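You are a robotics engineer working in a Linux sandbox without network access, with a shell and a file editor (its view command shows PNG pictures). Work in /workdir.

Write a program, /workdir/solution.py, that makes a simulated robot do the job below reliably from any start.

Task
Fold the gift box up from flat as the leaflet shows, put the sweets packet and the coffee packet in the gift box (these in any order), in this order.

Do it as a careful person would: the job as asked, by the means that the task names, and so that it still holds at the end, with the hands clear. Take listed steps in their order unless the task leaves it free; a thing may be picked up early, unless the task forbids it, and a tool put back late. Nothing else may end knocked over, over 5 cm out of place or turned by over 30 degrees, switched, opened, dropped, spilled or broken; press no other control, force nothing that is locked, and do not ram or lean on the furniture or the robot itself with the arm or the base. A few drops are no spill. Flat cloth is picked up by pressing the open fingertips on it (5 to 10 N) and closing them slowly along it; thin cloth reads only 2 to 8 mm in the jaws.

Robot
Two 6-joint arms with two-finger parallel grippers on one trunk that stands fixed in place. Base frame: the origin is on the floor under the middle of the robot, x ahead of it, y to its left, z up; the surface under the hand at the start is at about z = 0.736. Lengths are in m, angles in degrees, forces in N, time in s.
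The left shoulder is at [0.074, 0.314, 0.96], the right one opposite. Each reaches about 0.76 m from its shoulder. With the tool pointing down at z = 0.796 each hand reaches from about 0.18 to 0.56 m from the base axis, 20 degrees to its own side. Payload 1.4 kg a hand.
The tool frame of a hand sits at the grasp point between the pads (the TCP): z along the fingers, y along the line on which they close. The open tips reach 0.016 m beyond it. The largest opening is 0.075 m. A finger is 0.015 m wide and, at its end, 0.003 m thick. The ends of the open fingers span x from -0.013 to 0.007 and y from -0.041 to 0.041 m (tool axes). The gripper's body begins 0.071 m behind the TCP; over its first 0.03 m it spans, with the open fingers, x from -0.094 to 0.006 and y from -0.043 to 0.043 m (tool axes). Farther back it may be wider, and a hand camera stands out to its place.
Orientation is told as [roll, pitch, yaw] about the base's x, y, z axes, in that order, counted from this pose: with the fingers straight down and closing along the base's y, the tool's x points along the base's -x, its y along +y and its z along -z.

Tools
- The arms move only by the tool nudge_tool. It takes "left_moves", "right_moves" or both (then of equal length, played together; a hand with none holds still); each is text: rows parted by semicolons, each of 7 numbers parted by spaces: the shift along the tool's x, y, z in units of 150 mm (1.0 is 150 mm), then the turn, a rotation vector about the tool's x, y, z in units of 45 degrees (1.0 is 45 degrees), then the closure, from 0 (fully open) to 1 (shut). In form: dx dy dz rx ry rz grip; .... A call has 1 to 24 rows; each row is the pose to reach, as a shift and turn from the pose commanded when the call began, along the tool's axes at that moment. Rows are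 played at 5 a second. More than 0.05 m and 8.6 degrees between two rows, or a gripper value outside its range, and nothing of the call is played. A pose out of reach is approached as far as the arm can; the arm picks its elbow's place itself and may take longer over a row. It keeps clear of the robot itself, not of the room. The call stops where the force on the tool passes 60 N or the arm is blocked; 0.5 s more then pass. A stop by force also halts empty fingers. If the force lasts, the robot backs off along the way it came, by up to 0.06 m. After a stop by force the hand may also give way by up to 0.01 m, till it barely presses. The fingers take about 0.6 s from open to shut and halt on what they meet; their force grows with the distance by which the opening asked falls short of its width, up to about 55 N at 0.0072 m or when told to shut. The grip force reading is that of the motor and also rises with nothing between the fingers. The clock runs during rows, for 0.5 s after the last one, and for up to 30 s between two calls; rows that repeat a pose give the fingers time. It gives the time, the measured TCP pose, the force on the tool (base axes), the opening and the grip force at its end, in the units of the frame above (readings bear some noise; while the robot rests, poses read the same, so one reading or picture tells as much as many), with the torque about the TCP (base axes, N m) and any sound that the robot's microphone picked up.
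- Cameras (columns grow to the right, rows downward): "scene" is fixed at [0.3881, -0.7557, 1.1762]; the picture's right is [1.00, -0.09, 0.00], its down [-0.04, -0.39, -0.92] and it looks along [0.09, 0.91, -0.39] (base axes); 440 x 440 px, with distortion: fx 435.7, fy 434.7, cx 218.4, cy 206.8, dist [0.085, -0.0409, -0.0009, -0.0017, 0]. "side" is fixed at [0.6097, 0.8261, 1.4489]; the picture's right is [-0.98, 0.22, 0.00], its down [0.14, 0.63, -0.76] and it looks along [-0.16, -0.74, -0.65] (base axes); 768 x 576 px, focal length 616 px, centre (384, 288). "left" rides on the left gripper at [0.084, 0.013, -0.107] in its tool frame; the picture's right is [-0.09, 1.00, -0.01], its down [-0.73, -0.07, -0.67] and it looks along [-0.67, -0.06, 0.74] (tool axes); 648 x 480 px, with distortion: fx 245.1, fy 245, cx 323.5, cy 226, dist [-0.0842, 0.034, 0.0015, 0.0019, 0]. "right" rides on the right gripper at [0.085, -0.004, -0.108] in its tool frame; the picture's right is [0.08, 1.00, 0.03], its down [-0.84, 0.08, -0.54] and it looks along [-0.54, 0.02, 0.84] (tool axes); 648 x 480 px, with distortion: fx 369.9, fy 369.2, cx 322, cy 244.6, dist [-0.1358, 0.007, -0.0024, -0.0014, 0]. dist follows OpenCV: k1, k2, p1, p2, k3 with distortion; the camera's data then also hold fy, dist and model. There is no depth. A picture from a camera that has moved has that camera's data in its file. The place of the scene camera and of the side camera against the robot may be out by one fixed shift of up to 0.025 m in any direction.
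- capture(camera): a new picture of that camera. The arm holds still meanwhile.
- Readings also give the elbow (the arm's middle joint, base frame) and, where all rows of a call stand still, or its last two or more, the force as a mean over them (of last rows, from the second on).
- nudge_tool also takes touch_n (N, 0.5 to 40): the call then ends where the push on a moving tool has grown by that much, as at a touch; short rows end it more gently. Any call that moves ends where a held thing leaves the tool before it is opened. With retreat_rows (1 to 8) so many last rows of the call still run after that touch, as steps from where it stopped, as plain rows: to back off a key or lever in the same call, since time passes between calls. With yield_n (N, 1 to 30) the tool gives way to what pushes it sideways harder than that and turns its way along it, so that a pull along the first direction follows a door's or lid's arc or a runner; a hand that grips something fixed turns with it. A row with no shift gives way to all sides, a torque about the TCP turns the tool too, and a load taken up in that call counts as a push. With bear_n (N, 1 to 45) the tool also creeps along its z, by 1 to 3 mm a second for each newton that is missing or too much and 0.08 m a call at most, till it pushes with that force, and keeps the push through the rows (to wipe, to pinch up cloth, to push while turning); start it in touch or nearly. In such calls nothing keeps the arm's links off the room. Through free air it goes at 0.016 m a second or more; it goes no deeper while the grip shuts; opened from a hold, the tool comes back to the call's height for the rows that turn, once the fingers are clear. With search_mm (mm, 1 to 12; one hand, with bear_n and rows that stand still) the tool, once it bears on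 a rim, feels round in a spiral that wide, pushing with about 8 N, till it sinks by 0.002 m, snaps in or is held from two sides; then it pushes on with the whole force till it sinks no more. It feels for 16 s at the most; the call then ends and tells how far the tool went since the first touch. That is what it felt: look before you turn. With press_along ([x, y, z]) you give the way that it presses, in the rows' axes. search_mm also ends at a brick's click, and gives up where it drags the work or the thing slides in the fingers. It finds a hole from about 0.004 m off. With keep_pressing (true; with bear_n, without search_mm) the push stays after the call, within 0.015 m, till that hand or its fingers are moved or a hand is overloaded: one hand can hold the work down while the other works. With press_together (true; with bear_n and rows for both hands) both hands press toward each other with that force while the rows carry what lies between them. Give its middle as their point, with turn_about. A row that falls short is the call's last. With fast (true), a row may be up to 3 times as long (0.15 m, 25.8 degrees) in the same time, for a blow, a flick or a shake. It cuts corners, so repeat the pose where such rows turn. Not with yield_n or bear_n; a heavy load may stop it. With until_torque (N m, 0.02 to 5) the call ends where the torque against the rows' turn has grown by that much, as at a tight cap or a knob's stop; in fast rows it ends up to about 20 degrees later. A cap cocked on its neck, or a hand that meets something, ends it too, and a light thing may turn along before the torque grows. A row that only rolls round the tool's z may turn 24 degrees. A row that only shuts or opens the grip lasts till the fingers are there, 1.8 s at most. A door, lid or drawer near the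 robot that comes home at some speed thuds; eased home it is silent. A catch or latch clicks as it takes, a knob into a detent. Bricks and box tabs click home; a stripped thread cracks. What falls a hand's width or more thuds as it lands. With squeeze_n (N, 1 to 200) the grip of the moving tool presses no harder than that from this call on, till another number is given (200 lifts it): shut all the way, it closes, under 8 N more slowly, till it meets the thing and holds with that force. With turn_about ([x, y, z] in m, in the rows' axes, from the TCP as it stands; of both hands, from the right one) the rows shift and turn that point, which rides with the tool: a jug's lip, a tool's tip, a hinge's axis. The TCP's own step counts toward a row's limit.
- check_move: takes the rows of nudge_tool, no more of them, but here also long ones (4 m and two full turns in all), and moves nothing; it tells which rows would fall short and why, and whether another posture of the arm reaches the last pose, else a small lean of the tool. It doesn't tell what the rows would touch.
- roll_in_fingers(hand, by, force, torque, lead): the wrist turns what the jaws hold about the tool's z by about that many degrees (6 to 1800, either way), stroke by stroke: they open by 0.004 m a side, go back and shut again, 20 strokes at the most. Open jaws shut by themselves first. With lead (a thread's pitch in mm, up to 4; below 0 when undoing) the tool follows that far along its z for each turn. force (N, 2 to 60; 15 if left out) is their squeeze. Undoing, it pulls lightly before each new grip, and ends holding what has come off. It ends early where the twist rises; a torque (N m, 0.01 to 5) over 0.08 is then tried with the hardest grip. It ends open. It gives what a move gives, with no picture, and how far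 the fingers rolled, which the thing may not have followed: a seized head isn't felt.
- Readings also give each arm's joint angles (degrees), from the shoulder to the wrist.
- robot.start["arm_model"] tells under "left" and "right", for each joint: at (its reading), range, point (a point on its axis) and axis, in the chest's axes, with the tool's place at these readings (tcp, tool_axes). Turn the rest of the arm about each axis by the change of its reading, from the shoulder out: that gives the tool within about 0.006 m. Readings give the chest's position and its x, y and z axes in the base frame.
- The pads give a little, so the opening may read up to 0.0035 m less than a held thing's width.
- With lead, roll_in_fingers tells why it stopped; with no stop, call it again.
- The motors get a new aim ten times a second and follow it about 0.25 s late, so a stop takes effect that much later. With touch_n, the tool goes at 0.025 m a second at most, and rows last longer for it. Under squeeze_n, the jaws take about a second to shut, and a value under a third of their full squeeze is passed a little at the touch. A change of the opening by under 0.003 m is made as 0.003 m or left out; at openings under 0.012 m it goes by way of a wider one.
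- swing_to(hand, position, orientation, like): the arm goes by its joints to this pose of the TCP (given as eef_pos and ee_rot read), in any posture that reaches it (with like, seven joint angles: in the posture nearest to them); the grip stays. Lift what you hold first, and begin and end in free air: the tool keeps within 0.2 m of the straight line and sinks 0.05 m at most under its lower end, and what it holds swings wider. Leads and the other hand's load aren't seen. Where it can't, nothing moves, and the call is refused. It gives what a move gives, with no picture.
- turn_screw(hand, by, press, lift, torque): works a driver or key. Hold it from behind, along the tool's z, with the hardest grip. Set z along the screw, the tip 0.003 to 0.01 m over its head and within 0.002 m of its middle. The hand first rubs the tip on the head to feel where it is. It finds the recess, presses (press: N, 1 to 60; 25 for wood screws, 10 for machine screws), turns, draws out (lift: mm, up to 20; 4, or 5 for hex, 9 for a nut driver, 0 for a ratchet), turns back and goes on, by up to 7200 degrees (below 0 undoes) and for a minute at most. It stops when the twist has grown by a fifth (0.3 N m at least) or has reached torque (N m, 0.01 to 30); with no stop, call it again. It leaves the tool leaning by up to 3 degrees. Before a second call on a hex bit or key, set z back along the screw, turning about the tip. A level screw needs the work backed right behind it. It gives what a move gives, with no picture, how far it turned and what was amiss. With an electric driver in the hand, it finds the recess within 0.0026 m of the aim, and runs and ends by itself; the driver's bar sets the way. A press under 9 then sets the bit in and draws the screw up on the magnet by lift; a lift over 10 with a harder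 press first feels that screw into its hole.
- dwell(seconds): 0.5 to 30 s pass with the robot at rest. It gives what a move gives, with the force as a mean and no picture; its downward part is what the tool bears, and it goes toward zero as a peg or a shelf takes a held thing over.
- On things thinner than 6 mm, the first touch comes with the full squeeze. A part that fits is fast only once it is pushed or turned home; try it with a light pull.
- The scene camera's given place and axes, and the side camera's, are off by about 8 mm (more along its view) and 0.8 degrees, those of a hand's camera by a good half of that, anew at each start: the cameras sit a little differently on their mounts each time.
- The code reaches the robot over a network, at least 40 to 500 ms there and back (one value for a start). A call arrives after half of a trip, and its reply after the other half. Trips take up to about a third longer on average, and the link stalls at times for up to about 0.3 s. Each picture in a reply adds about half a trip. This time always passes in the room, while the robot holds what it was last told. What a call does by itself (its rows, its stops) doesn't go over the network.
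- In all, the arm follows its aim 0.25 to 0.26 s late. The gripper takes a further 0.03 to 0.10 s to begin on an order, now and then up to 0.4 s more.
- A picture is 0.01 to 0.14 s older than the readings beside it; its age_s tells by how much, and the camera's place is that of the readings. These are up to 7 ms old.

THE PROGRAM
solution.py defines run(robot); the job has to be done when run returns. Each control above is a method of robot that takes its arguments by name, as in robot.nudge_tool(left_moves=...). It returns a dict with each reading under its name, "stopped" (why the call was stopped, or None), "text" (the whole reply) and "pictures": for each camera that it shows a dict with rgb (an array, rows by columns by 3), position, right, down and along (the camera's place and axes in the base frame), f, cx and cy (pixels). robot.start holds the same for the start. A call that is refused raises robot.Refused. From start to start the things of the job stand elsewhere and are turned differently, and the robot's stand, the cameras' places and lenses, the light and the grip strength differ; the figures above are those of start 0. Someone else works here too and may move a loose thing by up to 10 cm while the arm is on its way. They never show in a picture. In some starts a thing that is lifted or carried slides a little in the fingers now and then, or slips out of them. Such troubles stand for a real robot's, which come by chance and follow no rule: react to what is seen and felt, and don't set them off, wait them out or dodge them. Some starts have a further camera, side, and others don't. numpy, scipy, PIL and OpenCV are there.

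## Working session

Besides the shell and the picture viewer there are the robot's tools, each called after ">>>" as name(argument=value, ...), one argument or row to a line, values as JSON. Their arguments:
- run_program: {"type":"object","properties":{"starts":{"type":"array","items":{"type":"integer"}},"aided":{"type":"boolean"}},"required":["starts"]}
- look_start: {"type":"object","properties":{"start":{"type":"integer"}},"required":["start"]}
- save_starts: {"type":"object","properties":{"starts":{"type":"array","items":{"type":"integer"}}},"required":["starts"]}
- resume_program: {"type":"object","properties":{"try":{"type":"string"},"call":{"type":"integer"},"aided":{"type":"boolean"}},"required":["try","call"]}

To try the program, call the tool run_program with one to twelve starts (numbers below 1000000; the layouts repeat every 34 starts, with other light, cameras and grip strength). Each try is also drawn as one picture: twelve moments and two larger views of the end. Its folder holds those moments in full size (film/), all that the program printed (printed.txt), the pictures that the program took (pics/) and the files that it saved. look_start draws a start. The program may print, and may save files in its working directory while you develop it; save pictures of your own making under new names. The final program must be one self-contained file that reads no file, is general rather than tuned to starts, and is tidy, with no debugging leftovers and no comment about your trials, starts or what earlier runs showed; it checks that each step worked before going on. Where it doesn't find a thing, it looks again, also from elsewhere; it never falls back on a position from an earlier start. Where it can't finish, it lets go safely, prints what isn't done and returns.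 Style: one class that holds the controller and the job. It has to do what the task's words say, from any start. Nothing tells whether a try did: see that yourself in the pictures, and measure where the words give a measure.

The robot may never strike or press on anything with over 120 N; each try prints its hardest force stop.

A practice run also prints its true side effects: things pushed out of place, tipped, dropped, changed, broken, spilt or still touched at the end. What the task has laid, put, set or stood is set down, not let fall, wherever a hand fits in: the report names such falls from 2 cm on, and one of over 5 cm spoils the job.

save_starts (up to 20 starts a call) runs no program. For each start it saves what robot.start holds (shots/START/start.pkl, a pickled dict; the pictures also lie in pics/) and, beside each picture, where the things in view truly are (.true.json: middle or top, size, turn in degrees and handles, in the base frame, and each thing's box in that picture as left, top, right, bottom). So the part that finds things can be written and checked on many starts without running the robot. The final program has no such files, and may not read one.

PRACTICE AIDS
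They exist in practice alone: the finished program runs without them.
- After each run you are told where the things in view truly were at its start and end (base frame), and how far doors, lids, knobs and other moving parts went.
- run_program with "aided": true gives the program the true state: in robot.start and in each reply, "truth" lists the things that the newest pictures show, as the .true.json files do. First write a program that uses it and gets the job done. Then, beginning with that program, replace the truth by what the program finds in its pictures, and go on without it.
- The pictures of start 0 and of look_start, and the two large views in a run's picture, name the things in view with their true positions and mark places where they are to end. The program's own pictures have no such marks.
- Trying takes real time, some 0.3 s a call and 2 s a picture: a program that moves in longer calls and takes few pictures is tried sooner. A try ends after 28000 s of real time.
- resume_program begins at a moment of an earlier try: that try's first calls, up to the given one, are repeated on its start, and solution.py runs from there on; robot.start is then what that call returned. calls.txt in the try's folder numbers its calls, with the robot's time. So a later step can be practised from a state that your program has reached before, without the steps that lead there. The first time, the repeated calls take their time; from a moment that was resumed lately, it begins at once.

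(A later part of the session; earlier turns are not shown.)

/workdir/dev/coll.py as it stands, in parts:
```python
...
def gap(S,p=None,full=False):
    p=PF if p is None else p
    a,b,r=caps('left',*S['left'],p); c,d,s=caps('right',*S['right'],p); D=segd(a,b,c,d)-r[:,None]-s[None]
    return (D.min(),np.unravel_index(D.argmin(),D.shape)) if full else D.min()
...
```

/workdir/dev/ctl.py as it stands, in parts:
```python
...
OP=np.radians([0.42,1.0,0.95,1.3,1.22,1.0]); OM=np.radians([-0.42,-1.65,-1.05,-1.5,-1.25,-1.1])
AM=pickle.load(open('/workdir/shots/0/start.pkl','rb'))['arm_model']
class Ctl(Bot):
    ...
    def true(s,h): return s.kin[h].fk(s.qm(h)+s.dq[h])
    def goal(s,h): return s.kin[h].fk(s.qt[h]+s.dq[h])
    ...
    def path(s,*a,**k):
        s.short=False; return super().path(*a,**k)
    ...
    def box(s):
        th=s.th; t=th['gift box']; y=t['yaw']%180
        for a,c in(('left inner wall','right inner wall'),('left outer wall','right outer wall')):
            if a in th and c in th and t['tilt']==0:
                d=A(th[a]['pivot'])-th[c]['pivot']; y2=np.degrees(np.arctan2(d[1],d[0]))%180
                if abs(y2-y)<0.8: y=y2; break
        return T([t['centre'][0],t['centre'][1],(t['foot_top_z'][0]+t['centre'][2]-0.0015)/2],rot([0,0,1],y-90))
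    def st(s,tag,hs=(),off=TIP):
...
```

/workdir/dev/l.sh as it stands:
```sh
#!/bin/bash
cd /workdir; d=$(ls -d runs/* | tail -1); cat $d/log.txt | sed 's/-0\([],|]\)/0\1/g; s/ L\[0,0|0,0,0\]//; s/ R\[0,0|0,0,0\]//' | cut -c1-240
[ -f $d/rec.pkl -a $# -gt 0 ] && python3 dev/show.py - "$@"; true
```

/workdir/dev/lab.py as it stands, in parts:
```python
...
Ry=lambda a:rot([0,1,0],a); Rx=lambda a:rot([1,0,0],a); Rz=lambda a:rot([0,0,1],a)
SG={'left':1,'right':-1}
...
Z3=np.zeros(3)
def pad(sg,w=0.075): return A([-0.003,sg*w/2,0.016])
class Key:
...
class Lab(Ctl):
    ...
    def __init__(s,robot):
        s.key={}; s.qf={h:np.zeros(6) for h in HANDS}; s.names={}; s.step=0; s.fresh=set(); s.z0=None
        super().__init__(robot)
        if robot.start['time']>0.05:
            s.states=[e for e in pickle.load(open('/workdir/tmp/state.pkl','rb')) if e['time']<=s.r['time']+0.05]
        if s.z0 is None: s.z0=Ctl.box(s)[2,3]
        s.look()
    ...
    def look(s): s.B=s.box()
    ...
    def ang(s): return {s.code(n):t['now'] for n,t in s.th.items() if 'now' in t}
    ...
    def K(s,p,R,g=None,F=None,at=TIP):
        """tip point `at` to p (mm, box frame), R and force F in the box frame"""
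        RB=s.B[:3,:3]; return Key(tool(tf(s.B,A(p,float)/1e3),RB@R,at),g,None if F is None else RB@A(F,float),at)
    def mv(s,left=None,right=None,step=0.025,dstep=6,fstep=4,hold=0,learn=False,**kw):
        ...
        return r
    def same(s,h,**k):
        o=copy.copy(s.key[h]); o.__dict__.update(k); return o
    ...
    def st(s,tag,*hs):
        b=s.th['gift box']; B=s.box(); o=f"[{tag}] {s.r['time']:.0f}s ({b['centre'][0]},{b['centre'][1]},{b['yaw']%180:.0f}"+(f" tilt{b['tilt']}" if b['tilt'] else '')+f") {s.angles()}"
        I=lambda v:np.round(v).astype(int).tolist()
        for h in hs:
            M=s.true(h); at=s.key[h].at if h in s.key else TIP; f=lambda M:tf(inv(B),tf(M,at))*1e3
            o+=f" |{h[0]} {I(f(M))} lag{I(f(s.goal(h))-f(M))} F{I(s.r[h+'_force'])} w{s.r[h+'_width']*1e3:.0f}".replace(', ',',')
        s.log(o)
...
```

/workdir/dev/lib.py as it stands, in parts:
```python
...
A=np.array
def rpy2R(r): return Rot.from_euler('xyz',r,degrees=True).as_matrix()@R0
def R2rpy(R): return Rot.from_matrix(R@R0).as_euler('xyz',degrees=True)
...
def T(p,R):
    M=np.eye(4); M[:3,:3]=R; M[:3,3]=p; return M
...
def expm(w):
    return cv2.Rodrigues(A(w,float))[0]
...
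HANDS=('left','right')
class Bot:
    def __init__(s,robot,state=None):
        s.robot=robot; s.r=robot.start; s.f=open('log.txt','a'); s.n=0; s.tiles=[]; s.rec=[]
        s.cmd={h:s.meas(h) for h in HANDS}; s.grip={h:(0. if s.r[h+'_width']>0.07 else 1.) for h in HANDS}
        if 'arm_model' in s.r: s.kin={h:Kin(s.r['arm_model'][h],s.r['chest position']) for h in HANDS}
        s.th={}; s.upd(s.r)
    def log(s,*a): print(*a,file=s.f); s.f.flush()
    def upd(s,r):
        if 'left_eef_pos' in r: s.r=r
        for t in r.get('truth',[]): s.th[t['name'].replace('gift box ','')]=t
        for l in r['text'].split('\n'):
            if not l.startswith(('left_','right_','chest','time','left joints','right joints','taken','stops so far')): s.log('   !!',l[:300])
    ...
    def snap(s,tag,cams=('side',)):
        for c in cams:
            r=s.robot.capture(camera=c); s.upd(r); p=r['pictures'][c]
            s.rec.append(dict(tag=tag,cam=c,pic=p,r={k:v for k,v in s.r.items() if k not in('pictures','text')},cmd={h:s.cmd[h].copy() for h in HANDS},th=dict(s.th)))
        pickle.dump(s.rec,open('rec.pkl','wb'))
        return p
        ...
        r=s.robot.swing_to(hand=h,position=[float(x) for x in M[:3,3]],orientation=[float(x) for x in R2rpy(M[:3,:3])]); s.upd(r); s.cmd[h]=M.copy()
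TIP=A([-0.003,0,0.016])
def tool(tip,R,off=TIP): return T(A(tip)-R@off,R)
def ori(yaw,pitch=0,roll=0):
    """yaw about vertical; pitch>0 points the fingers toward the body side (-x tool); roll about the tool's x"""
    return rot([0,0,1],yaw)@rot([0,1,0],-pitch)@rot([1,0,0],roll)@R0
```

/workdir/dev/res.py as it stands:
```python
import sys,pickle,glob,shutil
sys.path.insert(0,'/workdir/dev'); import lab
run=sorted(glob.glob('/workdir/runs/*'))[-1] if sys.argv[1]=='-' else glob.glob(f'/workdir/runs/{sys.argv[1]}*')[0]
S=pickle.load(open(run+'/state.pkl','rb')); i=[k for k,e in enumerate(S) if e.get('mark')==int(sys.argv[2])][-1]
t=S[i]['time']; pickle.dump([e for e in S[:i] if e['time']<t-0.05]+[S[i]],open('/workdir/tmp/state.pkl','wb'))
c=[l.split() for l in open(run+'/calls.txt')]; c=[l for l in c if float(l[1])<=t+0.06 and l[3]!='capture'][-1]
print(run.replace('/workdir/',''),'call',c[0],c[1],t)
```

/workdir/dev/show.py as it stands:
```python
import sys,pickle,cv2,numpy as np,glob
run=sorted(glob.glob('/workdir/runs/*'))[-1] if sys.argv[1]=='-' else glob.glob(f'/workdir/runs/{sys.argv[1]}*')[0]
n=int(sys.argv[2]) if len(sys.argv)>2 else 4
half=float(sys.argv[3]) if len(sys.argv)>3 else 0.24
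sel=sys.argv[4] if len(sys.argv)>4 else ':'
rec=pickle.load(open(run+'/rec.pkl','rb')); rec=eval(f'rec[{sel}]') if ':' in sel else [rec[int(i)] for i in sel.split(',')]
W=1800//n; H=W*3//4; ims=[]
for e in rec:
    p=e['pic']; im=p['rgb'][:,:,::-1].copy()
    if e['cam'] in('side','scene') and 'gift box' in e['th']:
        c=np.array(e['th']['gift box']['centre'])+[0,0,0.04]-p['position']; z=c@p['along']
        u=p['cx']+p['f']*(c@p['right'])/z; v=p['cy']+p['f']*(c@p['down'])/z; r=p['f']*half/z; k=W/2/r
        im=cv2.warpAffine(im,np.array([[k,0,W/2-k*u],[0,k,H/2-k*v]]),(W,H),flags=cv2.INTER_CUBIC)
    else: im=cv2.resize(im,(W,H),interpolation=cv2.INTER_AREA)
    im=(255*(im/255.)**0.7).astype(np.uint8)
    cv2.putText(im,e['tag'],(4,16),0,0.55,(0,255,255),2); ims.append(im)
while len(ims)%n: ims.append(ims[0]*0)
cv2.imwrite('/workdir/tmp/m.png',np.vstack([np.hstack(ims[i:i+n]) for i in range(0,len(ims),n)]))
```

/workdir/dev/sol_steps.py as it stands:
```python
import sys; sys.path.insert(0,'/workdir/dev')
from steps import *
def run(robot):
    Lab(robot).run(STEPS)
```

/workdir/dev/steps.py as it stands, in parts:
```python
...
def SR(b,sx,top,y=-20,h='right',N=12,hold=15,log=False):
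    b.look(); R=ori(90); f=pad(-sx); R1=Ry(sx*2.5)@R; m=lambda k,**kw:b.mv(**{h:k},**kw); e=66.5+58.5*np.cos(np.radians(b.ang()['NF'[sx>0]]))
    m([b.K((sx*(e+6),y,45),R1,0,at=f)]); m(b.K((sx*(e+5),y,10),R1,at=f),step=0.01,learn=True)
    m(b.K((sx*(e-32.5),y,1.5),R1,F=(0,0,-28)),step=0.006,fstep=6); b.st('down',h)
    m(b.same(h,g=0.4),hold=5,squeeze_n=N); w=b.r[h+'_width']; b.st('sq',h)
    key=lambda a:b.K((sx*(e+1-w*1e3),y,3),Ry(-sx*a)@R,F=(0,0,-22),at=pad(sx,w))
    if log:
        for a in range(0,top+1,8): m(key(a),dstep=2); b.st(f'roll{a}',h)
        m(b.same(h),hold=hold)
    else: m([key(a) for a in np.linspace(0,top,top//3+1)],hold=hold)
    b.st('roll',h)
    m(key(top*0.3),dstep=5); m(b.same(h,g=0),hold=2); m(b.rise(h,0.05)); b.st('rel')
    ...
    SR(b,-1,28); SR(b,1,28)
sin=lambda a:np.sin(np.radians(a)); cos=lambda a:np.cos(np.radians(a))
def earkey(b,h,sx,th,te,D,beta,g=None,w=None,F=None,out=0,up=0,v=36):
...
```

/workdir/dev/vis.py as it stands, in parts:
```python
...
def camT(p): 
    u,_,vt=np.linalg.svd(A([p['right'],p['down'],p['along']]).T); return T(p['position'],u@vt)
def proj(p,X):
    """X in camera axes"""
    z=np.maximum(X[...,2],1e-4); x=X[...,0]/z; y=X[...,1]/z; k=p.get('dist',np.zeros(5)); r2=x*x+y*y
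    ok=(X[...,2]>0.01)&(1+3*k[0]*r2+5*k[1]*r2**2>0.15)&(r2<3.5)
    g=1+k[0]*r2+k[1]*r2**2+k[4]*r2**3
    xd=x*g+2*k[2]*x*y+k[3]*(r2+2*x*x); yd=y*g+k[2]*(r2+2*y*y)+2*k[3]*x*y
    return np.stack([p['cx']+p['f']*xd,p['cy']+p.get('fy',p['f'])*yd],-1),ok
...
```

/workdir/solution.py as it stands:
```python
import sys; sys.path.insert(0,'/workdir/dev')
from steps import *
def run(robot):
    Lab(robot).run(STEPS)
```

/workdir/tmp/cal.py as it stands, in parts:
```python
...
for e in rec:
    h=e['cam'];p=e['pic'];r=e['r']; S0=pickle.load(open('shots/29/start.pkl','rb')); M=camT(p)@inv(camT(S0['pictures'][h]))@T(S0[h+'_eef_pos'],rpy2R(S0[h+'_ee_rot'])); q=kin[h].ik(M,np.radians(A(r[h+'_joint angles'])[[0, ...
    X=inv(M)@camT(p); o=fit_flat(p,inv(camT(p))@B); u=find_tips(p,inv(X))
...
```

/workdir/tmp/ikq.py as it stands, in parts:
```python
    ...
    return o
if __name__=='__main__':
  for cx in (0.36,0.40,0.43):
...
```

View /workdir/tmp/m.png

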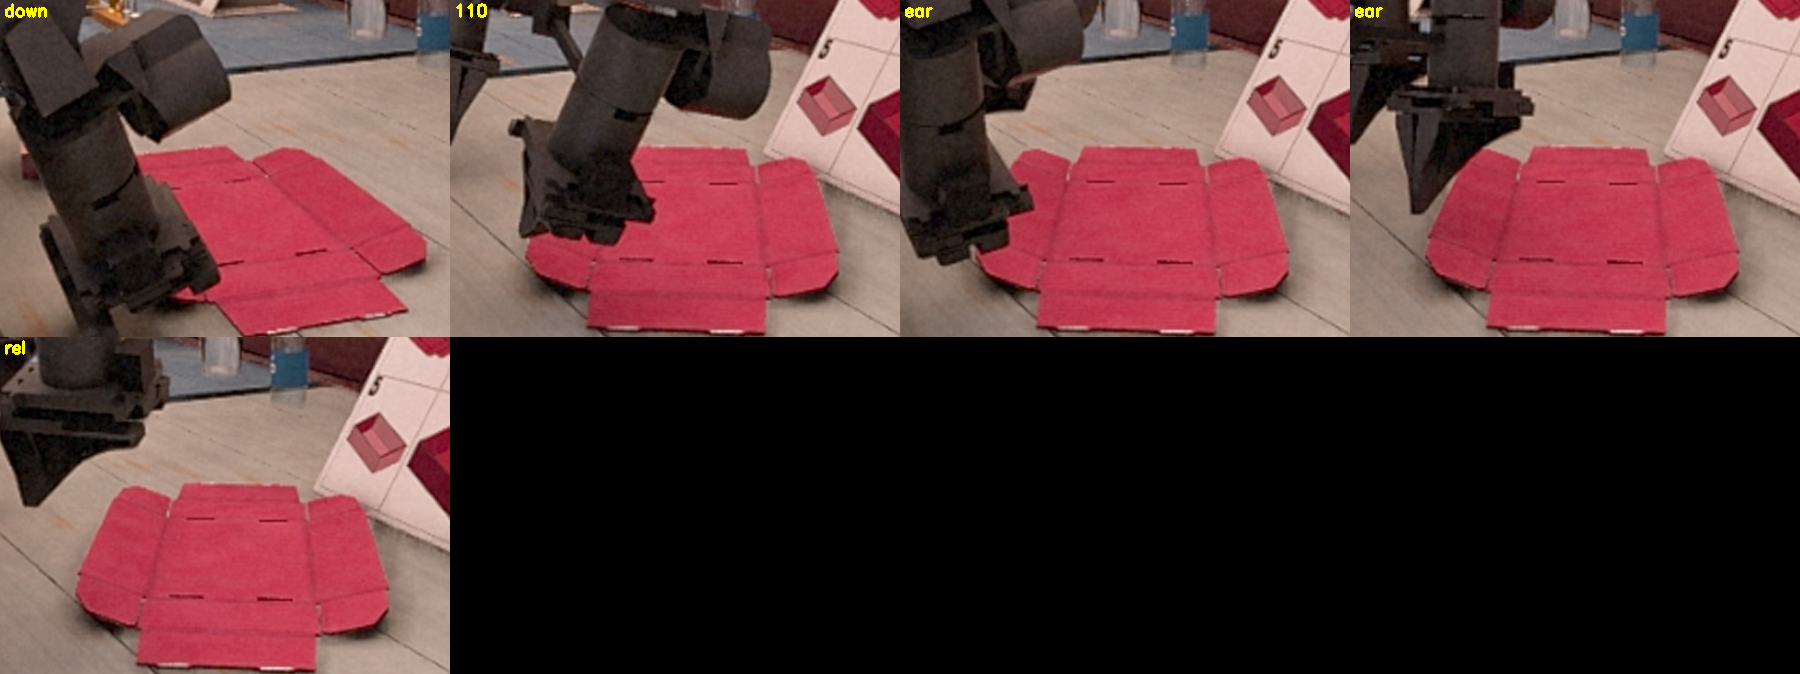

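```bash
cd /workdir; cat > tmp/fing.py <<'EOF'
import sys; sys.path.insert(0,'/workdir/dev')
from lab import *
def run(robot):
    b=Lab(robot); S0=robot.start; h='right'; X0=inv(T(S0[h+'_eef_pos'],rpy2R(S0[h+'_ee_rot'])))@camT(S0['pictures'][h])
    R=ori(90,50); cam=A([0.36,-0.16,0.99]); b.mv(right=Key(T(cam-R@X0[:3,3],R)),step=0.04,dstep=8)
    for yaw,g in ((0,0),(90,0),(90,1),(-90,0),(-90,1),(-45,0)):
        b.mv(left=Key(T([0.36,0.12,0.93],ori(yaw if yaw<90 else 70)),g),hold=4,step=0.04,dstep=8); b.snap(f'{yaw} {g}',['right'])
EOF
cp tmp/fing.py solution.py
```

```text
(no output)
```

>>> run_program(
  starts=[4],
  aided=true,
)

```text
start 4: the program crashed; ended at 3 s after 1 calls; force stops 0; side effects: none; picture: runs/026_start4/film.png
truly, at the start (base frame, m): gift box middle [0.407, -0.094, 0.732], turned -87.0 degrees; sweets packet middle [0.253, 0.223, 0.745], turned -95.0 degrees; gift box inside top [0.411, -0.094, 0.734], turned -87.0 degrees; coffee packet middle [0.424, -0.394, 0.749], turned 28.0 degrees; gift box left front ear middle [0.306, 0.036, 0.732], turned to 0.0 degrees (shut 90.0, open 0.0); gift box left outer wall middle [0.4, 0.044, 0.732], turned to 0.0 degrees (shut 90.0, open 0.0); gift box left wall top middle [0.398, 0.076, 0.732], turned to 0.0 degrees (shut 90.0, open 0.0); gift box left inner wall middle [0.397, 0.108, 0.732], turned to 0.0 degrees (shut 90.0, open 0.0); gift box front wall middle [0.311, -0.099, 0.732], turned to 0.0 degrees (shut 90.0, open 0.0); gift box right front ear middle [0.319, -0.233, 0.732], turned to 0.0 degrees (shut 90.0, open 0.0); gift box right wall top middle [0.415, -0.263, 0.732], turned to 0.0 degrees (shut 90.0, open 0.0); gift box left back ear middle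 [0.494, 0.045, 0.732], turned to 0.0 degrees (shut 90.0, open 0.0); gift box right outer wall middle [0.414, -0.231, 0.732], turned to 0.0 degrees (shut 90.0, open 0.0); gift box right inner wall middle [0.417, -0.295, 0.732], turned to 0.0 degrees (shut 90.0, open 0.0); gift box back wall middle [0.502, -0.089, 0.732], turned to 0.0 degrees (shut 90.0, open 0.0); gift box right back ear middle [0.508, -0.224, 0.732], turned to 0.0 degrees (shut 90.0, open 0.0)
truly, at the end (base frame, m): gift box middle [0.407, -0.094, 0.732], turned -87.0 degrees; sweets packet middle [0.253, 0.223, 0.745], turned -95.0 degrees; gift box inside top [0.411, -0.094, 0.734], turned -87.0 degrees; coffee packet middle [0.424, -0.394, 0.749], turned 28.0 degrees; gift box left front ear middle [0.306, 0.036, 0.732], turned to 0.0 degrees (shut 90.0, open 0.0); gift box left outer wall middle [0.4, 0.044, 0.732], turned to 0.0 degrees (shut 90.0, open 0.0); gift box left wall top middle [0.398, 0.076, 0.732], turned to 0.0 degrees (shut 90.0, open 0.0); gift box left inner wall middle [0.397, 0.108, 0.732], turned to 0.0 degrees (shut 90.0, open 0.0); gift box front wall middle [0.311, -0.099, 0.732], turned to 0.0 degrees (shut 90.0, open 0.0); gift box right front ear middle [0.319, -0.233, 0.732], turned to 0.0 degrees (shut 90.0, open 0.0); gift box back wall middle [0.502, -0.089, 0.732], turned to 0.0 degrees (shut 90.0, open 0.0); gift box right outer wall middle [0.414, -0.231, 0.732], turned to 0.0 degrees (shut 90.0, open 0.0); gift box left back ear middle [0.494, 0.045, 0.732], turned to 0.0 degrees (shut 90.0, open 0.0); gift box right wall top middle [0.415, -0.263, 0.732], turned to 0.0 degrees (shut 90.0, open 0.0); gift box right back ear middle [0.508, -0.224, 0.732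], turned to 0.0 degrees (shut 90.0, open 0.0); gift box right inner wall middle [0.417, -0.295, 0.732], turned to 0.0 degrees (shut 90.0, open 0.0)
truly, parts that move: gift box left front ear turns from 90 (shut) to 0 (open) degrees: 0 at the start, 0 to 0 on the way, 0 at the end; gift box left outer wall turns from 90 (shut) to 0 (open) degrees: 0 at the start, 0 to 0 on the way, 0 at the end; gift box left wall top turns from 90 (shut) to 0 (open) degrees: 0 at the start, 0 to 0 on the way, 0 at the end; gift box left inner wall turns from 90 (shut) to 0 (open) degrees: 0 at the start, 0 to 0 on the way, 0 at the end; gift box front wall turns from 90 (shut) to 0 (open) degrees: 0 at the start, 0 to 0 on the way, 0 at the end; gift box right front ear turns from 90 (shut) to 0 (open) degrees: 0 at the start, 0 to 0 on the way, 0 at the end; gift box right wall top turns from 90 (shut) to 0 (open) degrees: 0 at the start, 0 to 0 on the way, 0 at the end; gift box left back ear turns from 90 (shut) to 0 (open) degrees: 0 at the start, 0 to 0 on the way, 0 at the end
Traceback (most recent call last):
  File "solution.py", line 5, in run
    R=ori(90,50); cam=A([0.36,-0.16,0.99]); b.mv(right=Key(T(cam-R@X0[:3,3],R)),step=0.04,dstep=8)
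                                            ~~~~^^^^^^^^^^^^^^^^^^^^^^^^^^^^^^^^^^^^^^^^^^^^^^^^^^
  File "/workdir/dev/lab.py", line 79, in mv
    if s.short: raise RuntimeError('short')
                ^^^^^^^^^^^^^^^^^^^^^^^^^^^
RuntimeError: short
```

```bash
cd /workdir; cp dev/sol_steps.py solution.py; dev/l.sh; python3 - <<'EOF'
import sys; sys.path.insert(0,'/workdir/dev')
from lab import *
import glob
rec=pickle.load(open(sorted(glob.glob('/workdir/runs/*'))[-1]+'/rec.pkl','rb'))
ims=[]
for e in (rec[0],rec[3],rec[4]):
    p=e['pic']; M=T(e['r']['left_eef_pos'],rpy2R(e['r']['left_ee_rot'])); C=inv(camT(p))@M
    a,z=np.meshgrid(np.arange(-130,110,0.4),np.arange(-200,40,0.4))
    w=e['r']['left_width']*500
    X=np.stack([a,0*a-w,z] if e is rec[0] else [0*a,a+10,z],-1)/1e3
    u,_=proj(p,tf(C,X)); im=cv2.remap(p['rgb'][:,:,::-1],u[...,0].astype('f4'),u[...,1].astype('f4'),cv2.INTER_CUBIC); im=(255*(im/255.)**0.5).astype('u1')
    for k in range(-120,110,20): cv2.line(im,(int((k+130-(0 if e is rec[0] else 10))/.4),590),(int((k+130-(0 if e is rec[0] else 10))/.4),600),(0,255,255)); cv2.putText(im,str(k),(int((k+130-(0 if e is rec[0] else 10))/.4)-12,585),0,0.35,(0,255,255))
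    for k in range(-200,40,20): cv2.line(im,(0,int((k+200)/.4)),(10,int((k+200)/.4)),(0,255,255)); cv2.putText(im,str(k),(12,int((k+200)/.4)+4),0,0.35,(0,255,255))
    ims.append(im)
cv2.imwrite('/workdir/tmp/m.png',np.hstack(ims))
EOF
```

```text
   gap -19 [9, 2]
   !! right hand out of reach, approached as far as the arm can: row 12 (row 12: the arm would meet the other arm; short by 0.013 m and 6.0 degrees)Traceback (most recent call last):
  File "<stdin>", line 4, in <module>
FileNotFoundError: [Errno 2] No such file or directory: '/workdir/runs/026_start4/rec.pkl'
```

View /workdir/tmp/m.png

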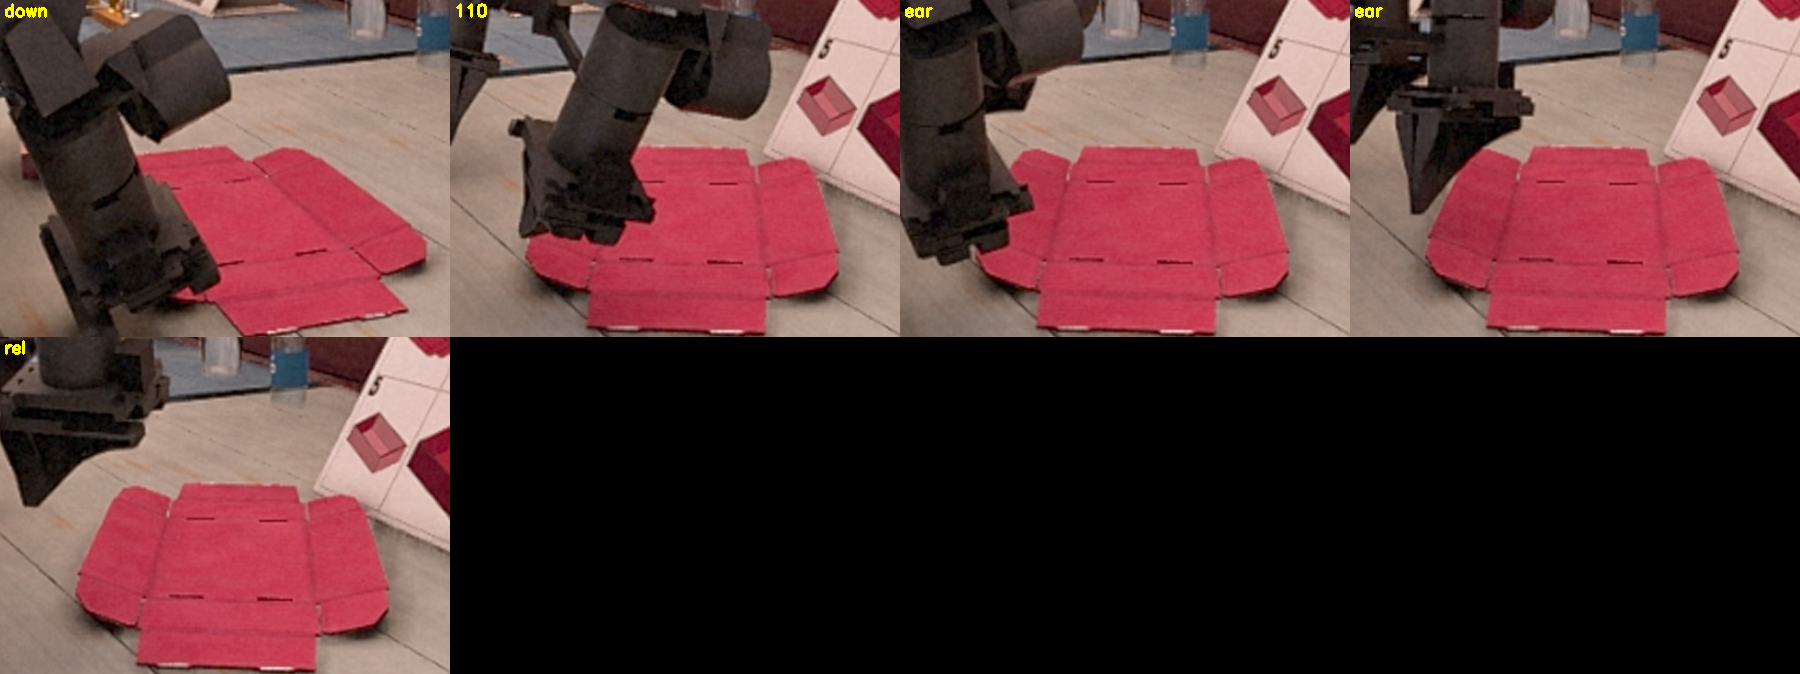

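```bash
cd /workdir; cat > dev/dry.py <<'EOF'
"""kinematic dry run of solution.py: dry.py START  or dry.py - (from tmp/state.pkl)"""
import sys,runpy,os; sys.path.insert(0,'/workdir/dev')
from lab import *
import lab
class Mock:
    class Refused(Exception): pass
    def __init__(s,a):
        s.kin={h:Kin(AM[h]) for h in HANDS}; S=pickle.load(open(f'/workdir/shots/{4 if a=="-" else a}/start.pkl','rb')); s.pics=S['pictures']
        s.truth=json.load(open(f'/workdir/shots/{4 if a=="-" else a}/pics/000_side.true.json'))['things']
        s.M={h:T(S[h+'_eef_pos'],rpy2R(S[h+'_ee_rot'])) for h in HANDS}; s.q={h:np.radians(A(S[h+'_joint angles'])[[0,1,3,4,5,6]]) for h in HANDS}; s.g={h:0 for h in HANDS}; s.t=0.
        if a=='-':
            e=pickle.load(open('/workdir/tmp/state.pkl','rb'))[-1]; s.t=e['time']; d=e['d']; s.M=dict(d['cmd']); s.q=dict(d['qc']); s.g=dict(d['grip']); s.truth=list(d['th'].values())
        s.start=s.reply(); s.start['pictures']=s.pics; s.start['arm_model']=AM; s.n=0
    def reply(s):
        r=dict(time=round(s.t,1),text='',stopped=None,truth=s.truth); r['chest position']=[0,0,0.96]
        for h in HANDS: r.update({h+'_eef_pos':s.M[h][:3,3].copy(),h+'_ee_rot':R2rpy(s.M[h][:3,:3]),h+'_force':[0,0,0],h+'_width':max(0.003,0.075*(1-s.g[h])),h+'_joint angles':np.degrees(np.insert(s.q[h],2,0))})
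        return r
    def capture(s,camera): return dict(text='',pictures={camera:s.pics[camera]})
    def swing_to(s,hand,position,orientation,**k): s.M[hand]=T(position,rpy2R(orientation)); s.q[hand]=s.kin[hand].ik(s.M[hand],s.q[hand])[0]; s.t+=2; return s.reply()
    def nudge_tool(s,**k):
        R={h:[[float(x) for x in r.split()] for r in k[h+'_moves'].split(';')] for h in HANDS if h+'_moves' in k}; M0=dict(s.M); G=1; s.n+=1; W=1
        for i in range(len(next(iter(R.values())))):
            for h in R:
                r=A(R[h][i]); s.M[h]=M0[h]@T(r[:3]*0.15,expm(np.radians(r[3:6]*45))); s.g[h]=r[6]; s.q[h]=s.kin[h].ik(s.M[h],s.q[h])[0]; W=min(W,s.kin[h].fk(s.q[h],True)[2][4][0])
            G=min(G,gap({h:(s.M[h],s.g[h],s.q[h]) for h in HANDS})); s.t+=0.2
        if G<0.015 or W<0.16: open('log.txt','a').write(f'   DRY call {s.n} gap {G*1e3:.0f} wrist x {W:.3f}\n')
        s.t+=0.5; return s.reply()
os.makedirs('/workdir/tmp/dry',exist_ok=True); os.chdir('/workdir/tmp/dry'); open('log.txt','w')
try: runpy.run_path('/workdir/solution.py')['run'](Mock(sys.argv[1]))
except Exception:
    import traceback; print(''.join(traceback.format_exc().splitlines(True)[-9:])[:1500])
print(''.join(l[:12]+'\n' if l.startswith('[') else l for l in open('log.txt') if not l.startswith('[') or 0))
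EOF
sed -i 's/    R=ori(90,50); cam/    b.mv(left=Key(PARK["left"]),step=0.04); R=ori(90,50); cam/; s/0.36,0.12,0.93/0.36,0.16,0.93/' tmp/fing.py; cp tmp/fing.py solution.py; python3 dev/dry.py 4
```

```text
   !! 
   !! 
   !! 
   !! 
   !! 
   !! 
   !! 
   !! 
   !! 
   !! 
   !! 
   !! 
   !! 
   !! 
   !! 
   !! 
```

>>> run_program(
  starts=[4],
  aided=true,
)

```text
start 4: the program ran to its end; ended at 26 s after 15 calls; force stops 0; side effects: none; picture: runs/027_start4/film.png
truly, at the start (base frame, m): gift box middle [0.407, -0.094, 0.732], turned -87.0 degrees; sweets packet middle [0.253, 0.223, 0.745], turned -95.0 degrees; gift box inside top [0.411, -0.094, 0.734], turned -87.0 degrees; coffee packet middle [0.424, -0.394, 0.749], turned 28.0 degrees; gift box left front ear middle [0.306, 0.036, 0.732], turned to 0.0 degrees (shut 90.0, open 0.0); gift box left outer wall middle [0.4, 0.044, 0.732], turned to 0.0 degrees (shut 90.0, open 0.0); gift box left wall top middle [0.398, 0.076, 0.732], turned to 0.0 degrees (shut 90.0, open 0.0); gift box left inner wall middle [0.397, 0.108, 0.732], turned to 0.0 degrees (shut 90.0, open 0.0); gift box front wall middle [0.311, -0.099, 0.732], turned to 0.0 degrees (shut 90.0, open 0.0); gift box right front ear middle [0.319, -0.233, 0.732], turned to 0.0 degrees (shut 90.0, open 0.0); gift box right wall top middle [0.415, -0.263, 0.732], turned to 0.0 degrees (shut 90.0, open 0.0); gift box left back ear middle [0.494, 0.045, 0.732], turned to 0.0 degrees (shut 90.0, open 0.0); gift box right outer wall middle [0.414, -0.231, 0.732], turned to 0.0 degrees (shut 90.0, open 0.0); gift box right inner wall middle [0.417, -0.295, 0.732], turned to 0.0 degrees (shut 90.0, open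 0.0); gift box back wall middle [0.502, -0.089, 0.732], turned to 0.0 degrees (shut 90.0, open 0.0); gift box right back ear middle [0.508, -0.224, 0.732], turned to 0.0 degrees (shut 90.0, open 0.0)
truly, at the end (base frame, m): gift box middle [0.407, -0.094, 0.732], turned -87.0 degrees; sweets packet middle [0.253, 0.223, 0.745], turned -95.0 degrees; gift box inside top [0.411, -0.094, 0.734], turned -87.0 degrees; coffee packet middle [0.424, -0.394, 0.749], turned 28.0 degrees; gift box left inner wall middle [0.397, 0.108, 0.732], turned to 0.0 degrees (shut 90.0, open 0.0); gift box left wall top middle [0.398, 0.076, 0.732], turned to 0.0 degrees (shut 90.0, open 0.0); gift box left outer wall middle [0.4, 0.044, 0.732], turned to 0.0 degrees (shut 90.0, open 0.0); gift box left front ear middle [0.306, 0.036, 0.732], turned to 0.0 degrees (shut 90.0, open 0.0); gift box front wall middle [0.311, -0.099, 0.732], turned to 0.0 degrees (shut 90.0, open 0.0); gift box left back ear middle [0.494, 0.045, 0.732], turned to 0.0 degrees (shut 90.0, open 0.0); gift box back wall middle [0.502, -0.089, 0.732], turned to 0.0 degrees (shut 90.0, open 0.0); gift box right front ear middle [0.319, -0.233, 0.732], turned to 0.0 degrees (shut 90.0, open 0.0); gift box right outer wall middle [0.414, -0.231, 0.732], turned to 0.0 degrees (shut 90.0, open 0.0); gift box right wall top middle [0.415, -0.263, 0.732], turned to 0.0 degrees (shut 90.0, open 0.0); gift box right back ear middle [0.508, -0.224, 0.732], turned to 0.0 degrees (shut 90.0, open 0.0); gift box right inner wall middle [0.417, -0.295, 0.732], turned to 0.0 degrees (shut 90.0, open 0.0)
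truly, parts that move: gift box left front ear turns from 90 (shut) to 0 (open) degrees: 0 at the start, 0 to 0 on the way, 0 at the end; gift box left outer wall turns from 90 (shut) to 0 (open) degrees: 0 at the start, 0 to 0 on the way, 0 at the end; gift box left wall top turns from 90 (shut) to 0 (open) degrees: 0 at the start, 0 to 0 on the way, 0 at the end; gift box left inner wall turns from 90 (shut) to 0 (open) degrees: 0 at the start, 0 to 0 on the way, 0 at the end; gift box front wall turns from 90 (shut) to 0 (open) degrees: 0 at the start, 0 to 0 on the way, 0 at the end; gift box right front ear turns from 90 (shut) to 0 (open) degrees: 0 at the start, 0 to 0 on the way, 0 at the end; gift box right wall top turns from 90 (shut) to 0 (open) degrees: 0 at the start, 0 to 0 on the way, 0 at the end; gift box left back ear turns from 90 (shut) to 0 (open) degrees: 0 at the start, 0 to 0 on the way, 0 at the end
```

```bash
cd /workdir; sed -i "s/text=''/text='time'/g" dev/dry.py; cp dev/sol_steps.py solution.py; dev/l.sh; cat > tmp/fv.py <<'EOF'
import sys; sys.path.insert(0,'/workdir/dev')
from lab import *
import glob
rec=pickle.load(open(sorted(glob.glob('/workdir/runs/*'))[-1]+'/rec.pkl','rb'))
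ims=[]
for e in (rec[0],rec[3],rec[4]):
    p=e['pic']; M=T(e['r']['left_eef_pos'],rpy2R(e['r']['left_ee_rot'])); C=inv(camT(p))@M; x0=-130 if e is rec[0] else -100
    a,z=np.meshgrid(np.arange(x0,110 if e is rec[0] else 100,0.45),np.arange(-200,40,0.45))
    w=e['r']['left_width']*500
    X=np.stack([a,0*a-w,z] if e is rec[0] else [0*a,a,z],-1)/1e3
    u,_=proj(p,tf(C,X)); im=cv2.remap(p['rgb'][:,:,::-1],u[...,0].astype('f4'),u[...,1].astype('f4'),cv2.INTER_CUBIC); im=(255*(im/255.)**0.5).astype('u1'); H=len(im)
    for k in range(-120,110,20): x=int((k-x0)/.45); cv2.line(im,(x,H-10),(x,H),(0,0,255)); cv2.putText(im,str(k),(x-12,H-14),0,0.35,(0,0,255))
    for k in range(-200,40,20): y=int((k+200)/.45); cv2.line(im,(0,y),(10,y),(0,0,255)); cv2.putText(im,str(k),(12,y+4),0,0.35,(0,0,255))
    ims.append(im)
cv2.imwrite('/workdir/tmp/m.png',np.hstack(ims))
EOF
python3 tmp/fv.py
```

```text
(no output)
```

View /workdir/tmp/m.png

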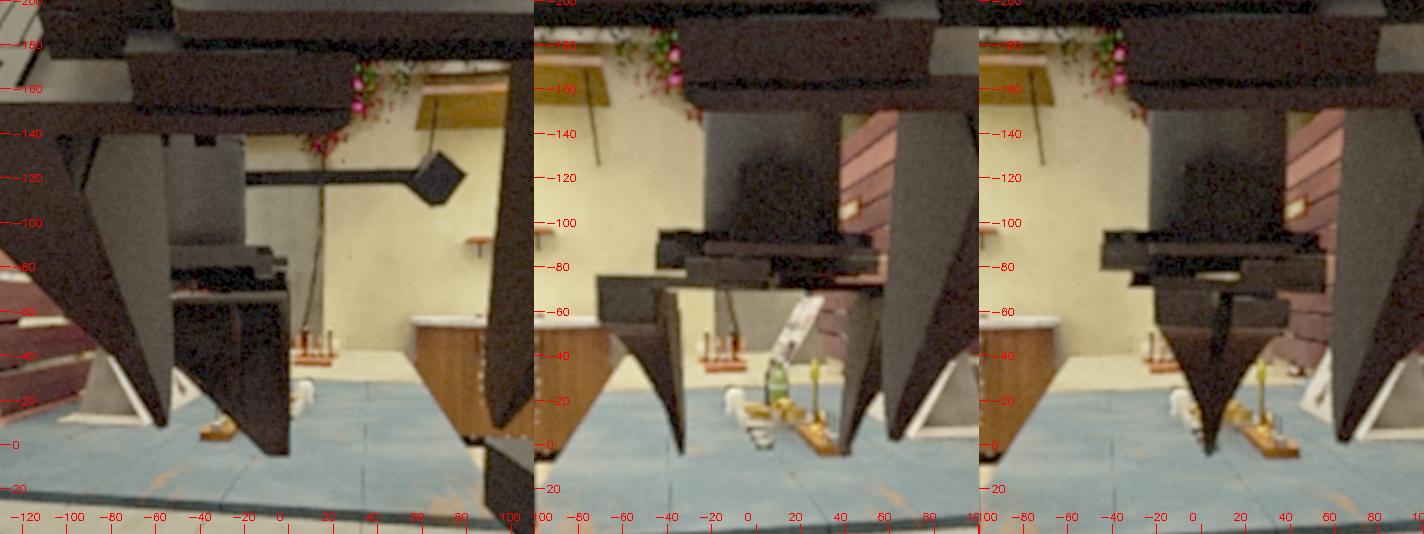

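```bash
cd /workdir
sed -i 's/^TIP=A(\[-0.003,0,0.016\])/TIP=A([0,0,0.016])/' dev/lib.py; sed -i 's/return A(\[-0.003,sg\*w\/2,0.016\])/return A([0,sg*w\/2,0.016])/' dev/lab.py
cat >> dev/lab.py <<'EOF'
sin=lambda a:np.sin(np.radians(a)); cos=lambda a:np.cos(np.radians(a)); tan=lambda a:np.tan(np.radians(a))
FV=A([(6,0,16),(-6,0,16),(6,3.3,16),(-6,3.3,16),(6,0,-24),(6,9,-24),(-45,0,-24),(-45,10,-24),(-94,2,-48),(-94,20,-48),(6,0,-60),(6,14,-60),(-94,20,-70)])
def hull(w): return np.vstack([(FV+[0,w/2,0])*[1,s,1] for s in(-1,1)])
def low(R,w): return ((hull(w)-[0,0,16])@R.T)[:,2].min()
def up(k,dz,**kw):
    o=copy.copy(k); o.M=T([0,0,dz/1e3],np.eye(3))@k.M; o.__dict__.update(kw); return o
EOF
python3 - <<'EOF'
s=open('dev/steps.py').read()
i=s.index('sin=lambda')
s=s[:i]+'''def aside(b,name='sweets packet',h='left',to=(0.33,0.43)):
    t=b.th[name]; y=(t['yaw']+SG[h]*40+90)%180-90-SG[h]*40; c=A(t['centre']); R=ori(y); k=Key(tool(c+[0,0,-0.003],R),0)
    b.mv(**{h:[up(k,70),k]},step=0.02); b.mv(**{h:up(k,0,g=1)},hold=5,squeeze_n=12); k2=Key(tool([*to,c[2]],R),1); b.mv(**{h:k2}); b.mv(**{h:up(k2,0,g=0)},hold=3); b.mv(**{h:up(k2,90,g=0)})
def earkey(b,h,sx,th,te,D,beta,g=None,w=None,F=None,out=0,v=34,z=None):
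    sy=SG[h]; Rw=lambda t:Ry(sx*(90-t)); Re=Rz(sy*sx*te); m=max(0,90-beta-th)
    yaw=-sy*sx*90; R=Rw(th+m)@Re@ori(yaw,15 if sx>0 else -10)
    if w is None: w=3/cos(m)+D*tan(m)
    edge=A([sx*66.5,sy*104.8,1.5])+Rw(th)@Re@A([sx*1.5,sy*v,54.5]); p=edge+Rw(th+m)@Re@A([-sx*(w/2-out),0,-D])
    if z is not None: d=Rw(th+m)[:,2]; p=p+d*(z-p[2]-low(R,w))/d[2]
    return b.K(p,R,g,F)
def wall(b,sx,beta=22):
    b.look(); a=b.ang()['NF'[sx>0]]; D=(54.5*sin(a)-2)/cos(beta); both=lambda f,**kw:b.mv(**{h:f(h) for h in HANDS},**kw)
    w=D*tan(90-beta-a)+3/cos(90-beta-a); wo=w+14; g=1-wo/75; b.log('D',D,'w',w)
    k=lambda h,th,te=0,**kw:earkey(b,h,sx,th,te,D,beta,**kw); o=lambda h,z,**kw:k(h,a,w=wo,out=7,z=z,**kw)
    both(lambda h:[up(o(h,0),80,g=g)],step=0.04,dstep=8); both(lambda h:o(h,10),step=0.012,learn=True); both(lambda h:o(h,0,F=(0,0,-2)),step=0.005,hold=2); b.st('down',*HANDS); b.snap('down',['scene'])
    both(lambda h:k(h,a,g=1,z=0,F=(0,0,-2)),hold=5,squeeze_n=10); b.st('sq',*HANDS)
    both(lambda h:[k(h,t) for t in np.linspace(a,90-beta,9)],step=0.006,hold=2); b.st('al',*HANDS)
    if min(b.r[h+'_width'] for h in HANDS)<0.001: raise RuntimeError('missed')
    both(lambda h:[k(h,t,F=(0,0,-3)) for t in np.linspace(90-beta,118,9)],hold=15,squeeze_n=40); b.st('110',*HANDS); b.snap('110',['scene'])
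    both(lambda h:[k(h,t,F=(0,0,-2)) for t in np.linspace(118,80,6)]); b.st('80',*HANDS)
    for h in HANDS:
        b.mv(**{h:[k(h,80,t,F=(0,0,-2)) for t in np.linspace(0,118,16)]},dstep=8,hold=15); b.st('ear',*HANDS); b.snap('ear',['scene'])
        b.mv(**{h:[k(h,80,t,F=(0,0,-2)) for t in np.linspace(118,50,10)]},dstep=8)
    both(lambda h:k(h,68,50)); both(lambda h:k(h,68,50,g=0.6),hold=3); both(lambda h:up(k(h,68,50),60),hold=3); b.st('rel'); b.snap('rel',['scene'])
def near(b): wall(b,-1)
def far(b): wall(b,1)
STEPS=[cal,drag,cracks,aside,near,far]
'''
open('dev/steps.py','w').write(s)
EOF
python3 dev/res.py 023 3; python3 dev/dry.py -
```

```text
runs/023_start4 call 57 101.6 101.6
    both(lambda h:[up(o(h,0),80,g=g)],step=0.04,dstep=8); both(lambda h:o(h,10),step=0.012,learn=True); both(lambda h:o(h,0,F=(0,0,-2)),step=0.005,hold=2); b.st('down',*HANDS); b.snap('down',['scene'])
    ~~~~^^^^^^^^^^^^^^^^^^^^^^^^^^^^^^^^^^^^^^^^^^^^^^^^
  File "/workdir/dev/steps.py", line 33, in <lambda>
    b.look(); a=b.ang()['NF'[sx>0]]; D=(54.5*sin(a)-2)/cos(beta); both=lambda f,**kw:b.mv(**{h:f(h) for h in HANDS},**kw)
                                                                                     ~~~~^^^^^^^^^^^^^^^^^^^^^^^^^^^^^^^^
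  File "/workdir/dev/lab.py", line 61, in mv
    if e>0.02: raise RuntimeError(f'unreachable {h} {np.degrees(qq).round()}')
               ^^^^^^^^^^^^^^^^^^^^^^^^^^^^^^^^^^^^^^^^^^^^^^^^^^^^^^^^^^^^^^^
RuntimeError: unreachable left [  19.   -0.  146.   33.  114. -115.]

resumed 101.6 101.6
== 3 aside
== 4 near
D 13.74886355375628 w 22.6947027413107
```

```bash
cd /workdir; python3 - <<'EOF'
s=open('dev/lab.py').read()
s=s.replace("    def same(s,h","""    def solve(s,h,M):
        kin=s.kin[h]; o=None
        for q6 in (None,-1.5,0,1.5):
            q0=s.qt[h].copy() if q6 is None else np.r_[np.radians([-SG[h]*25,50,50,30,90]),q6]; q,e=kin.ik(M,q0,it=60,margin=0.05)
            if o is None or e<o[1]-2e-4: o=(q,e)
            if e<2e-4: break
        return o
    def to(s,left=None,right=None,**kw):
        \"\"\"transit: straight in position, by the joints in orientation\"\"\"
        K={h:k for h,k in zip(HANDS,(left,right)) if k is not None}; P={}; n=6
        for h,k in K.items():
            q1=s.solve(h,k.M)[0]; q0=s.qt[h]+s.dq[h]; p0=tf(s.goal(h),TIP); p1=tf(k.M,TIP)
            P[h]=[Key(tool(p0+(p1-p0)*t,s.kin[h].fk(q0+(q1-q0)*t)[:3,:3]),k.g) for t in np.arange(1,n)/n]+[k]
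        return s.mv(**P,step=0.04,dstep=8,**kw)
    def same(s,h""")
open('dev/lab.py','w').write(s)
s=open('dev/steps.py').read()
s=s.replace("both(lambda h:[up(o(h,0),80,g=g)],step=0.04,dstep=8)","b.to(**{h:up(o(h,0),80,g=g) for h in HANDS})")
s=s.replace("m([b.K((sx*(e+6),y,45),R1,0,at=f)])","b.to(**{h:b.K((sx*(e+6),y,55),R1,0,at=f)})")
open('dev/steps.py','w').write(s)
EOF
python3 dev/dry.py -
```

```text
resumed 101.6 101.6
== 3 aside
== 4 near
D 13.74886355375628 w 22.6947027413107
   ik short left 0.0043 [ 29. -11. 158.   9.  90. 115.]
   ik short left 0.0047 [ 30.  13. 164. -21.  89. 115.]
   ik short left 0.0043 [ 29.  17. 164. -25.  90. 115.]
   ik short left 0.0042 [ 29.  19. 163. -26.  90. 115.]
   ik short left 0.0042 [ 29.  19. 163. -26.  90. 115.]
   ik short left 0.0042 [ 29.  16. 163. -24.  90. 115.]
   ik short left 0.0041 [ 29.  14. 163. -22.  90. 115.]
   ik short left 0.004 [ 29.  13. 163. -19.  90. 115.]
   ik short left 0.0037 [ 29.  11. 162. -17.  90. 115.]
   ik short left 0.0034 [ 29.  10. 161. -15.  90. 115.]
   ik short left 0.0031 [ 28.   9. 160. -13.  90. 115.]
   ik short left 0.0027 [ 28.   9. 159. -12.  90. 115.]
   ik short left 0.0023 [ 27.   8. 158. -11.  90. 115.]
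   ik short left 0.0023 [ 27.   8. 158. -11.  90. 115.]
== 5 far
D 12.361567920900299 w 21.89569027277645
   ik short left 0.0066 [ 17.  66.  37.  85.  69. -69.]
   ik short right 0.0089 [ 17.  66.  35.  85.  70. -73.]
   ik short left 0.0037 [ 17.  79.  28.  85.  69. -70.]
   ik short right 0.0061 [ 17.  79.  26.  85.  70. -74.]
   ik short left 0.0027 [ 17.  80.  27.  85.  69. -70.]
   ik short right 0.0051 [ 17.  81.  26.  85.  70. -74.]
   ik short left 0.0025 [ 17.  80.  27.  85.  69. -70.]
   ik short right 0.0049 [ 17.  81.  26.  85.  70. -74.]
   ik short left 0.0024 [ 17.  81.  27.  85.  69. -70.]
   ik short right 0.0048 [ 17.  81.  26.  85.  70. -74.]
   ik short left 0.0026 [ 17.  80.  28.  85.  69. -70.]
   ik short right 0.005 [ 17.  80.  26.  85.  70. -74.]
   ik short left 0.0026 [ 17.  78.  29.  85.  69. -70.]
   ik short right 0.005 [ 17.  79.  27.  85.  70. -74.]
   ik short left 0.0025 [ 17.  77.  31.  85.  69. -70.]
   ik short right 0.0048 [ 17.  78.  29.  85.  70. -74.]
   ik short left 0.0022 [ 18.  76.  32.  85.  69. -70.]
   ik short right 0.0046 [ 17.  76.  30.  85.  70. -74.]
   ik short right 0.0042 [ 17.  75.  32.  85.  70. -74.]
   ik short right 0.0037 [ 17.  74.  34.  85.  70. -74.]
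   ik short right 0.0032 [ 18.  73.  36.  85.  70. -74.]
   ik short right 0.0025 [ 18.  72.  37.  85.  70. -74.]
   ik short right 0.0025 [ 18.  72.  37.  85.  70. -74.]
```

```bash
cd /workdir; cat > tmp/top.py <<'EOF'
import sys; sys.path.insert(0,'/workdir/dev')
from lab import *
def truth(n):
    o={}
    for c in('scene','side'):
        for t in json.load(open(f'/workdir/shots/{n}/pics/000_{c}.true.json'))['things']: o[t['name']]=t
    return o
if __name__=='__main__':
    TH={n:truth(n) for n in range(34)}; order=sorted(TH,key=lambda n:-TH[n]['gift box']['centre'][0]); ims=[]
    print([(n,TH[n]['gift box']['centre'][:2],round(TH[n]['gift box']['yaw']%180)) for n in order])
    for n in order[:12]:
        p=pickle.load(open(f'/workdir/shots/{n}/start.pkl','rb'))['pictures']['side']; z=TH[n]['gift box']['foot_top_z'][0]; s=0.0025
        y,x=np.meshgrid(np.arange(0.5,-0.5,-s),np.arange(0.85,0.1,-s)); u,_=proj(p,tf(inv(camT(p)),np.stack([x,y,0*x+z],-1)))
        im=cv2.remap(p['rgb'][:,:,::-1],u[...,0].astype('f4'),u[...,1].astype('f4'),1); im=(255*(im/255.)**0.7).astype('u1')
        for X in(.3,.4,.5): cv2.line(im,(0,int((0.85-X)/s)),(400,int((0.85-X)/s)),(255,255,0))
        cv2.line(im,(200,0),(200,300),(255,255,0)); cv2.putText(im,str(n),(4,20),0,0.7,(0,255,255),2); ims.append(im[:300,:400])
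    cv2.imwrite('/workdir/tmp/m.png',np.vstack([np.hstack(ims[i:i+4]) for i in (0,4,8)]))
EOF
python3 tmp/top.py
```

```text
[(0, [0.516, 0.12], 108), (5, [0.516, -0.186], 104), (7, [0.497, -0.104], 114), (17, [0.496, 0.061], 125), (19, [0.496, -0.136], 57), (30, [0.488, -0.143], 36), (21, [0.479, 0.035], 140), (2, [0.471, -0.083], 108), (3, [0.464, 0.124], 130), (20, [0.456, -0.147], 68), (27, [0.452, -0.063], 120), (32, [0.446, -0.021], 50), (6, [0.445, 0.06], 119), (9, [0.44, -0.061], 133), (29, [0.439, -0.029], 107), (14, [0.437, 0.045], 74), (31, [0.435, -0.21], 153), (10, [0.431, -0.025], 148), (12, [0.429, -0.135], 65), (1, [0.428, 0.153], 106), (23, [0.428, 0.076], 47), (16, [0.425, -0.129], 108), (8, [0.424, -0.102], 82), (24, [0.415, -0.119], 179), (13, [0.413, 0.05], 140), (25, [0.41, -0.206], 77), (4, [0.407, -0.094], 93), (18, [0.383, -0.232], 73), (11, [0.369, -0.134], 64), (22, [0.367, -0.139], 94), (26, [0.365, -0.008], 74), (15, [0.338, -0.063], 111), (33, [0.329, 0.083], 98), (28, [0.306, 0.099], 98)]
```

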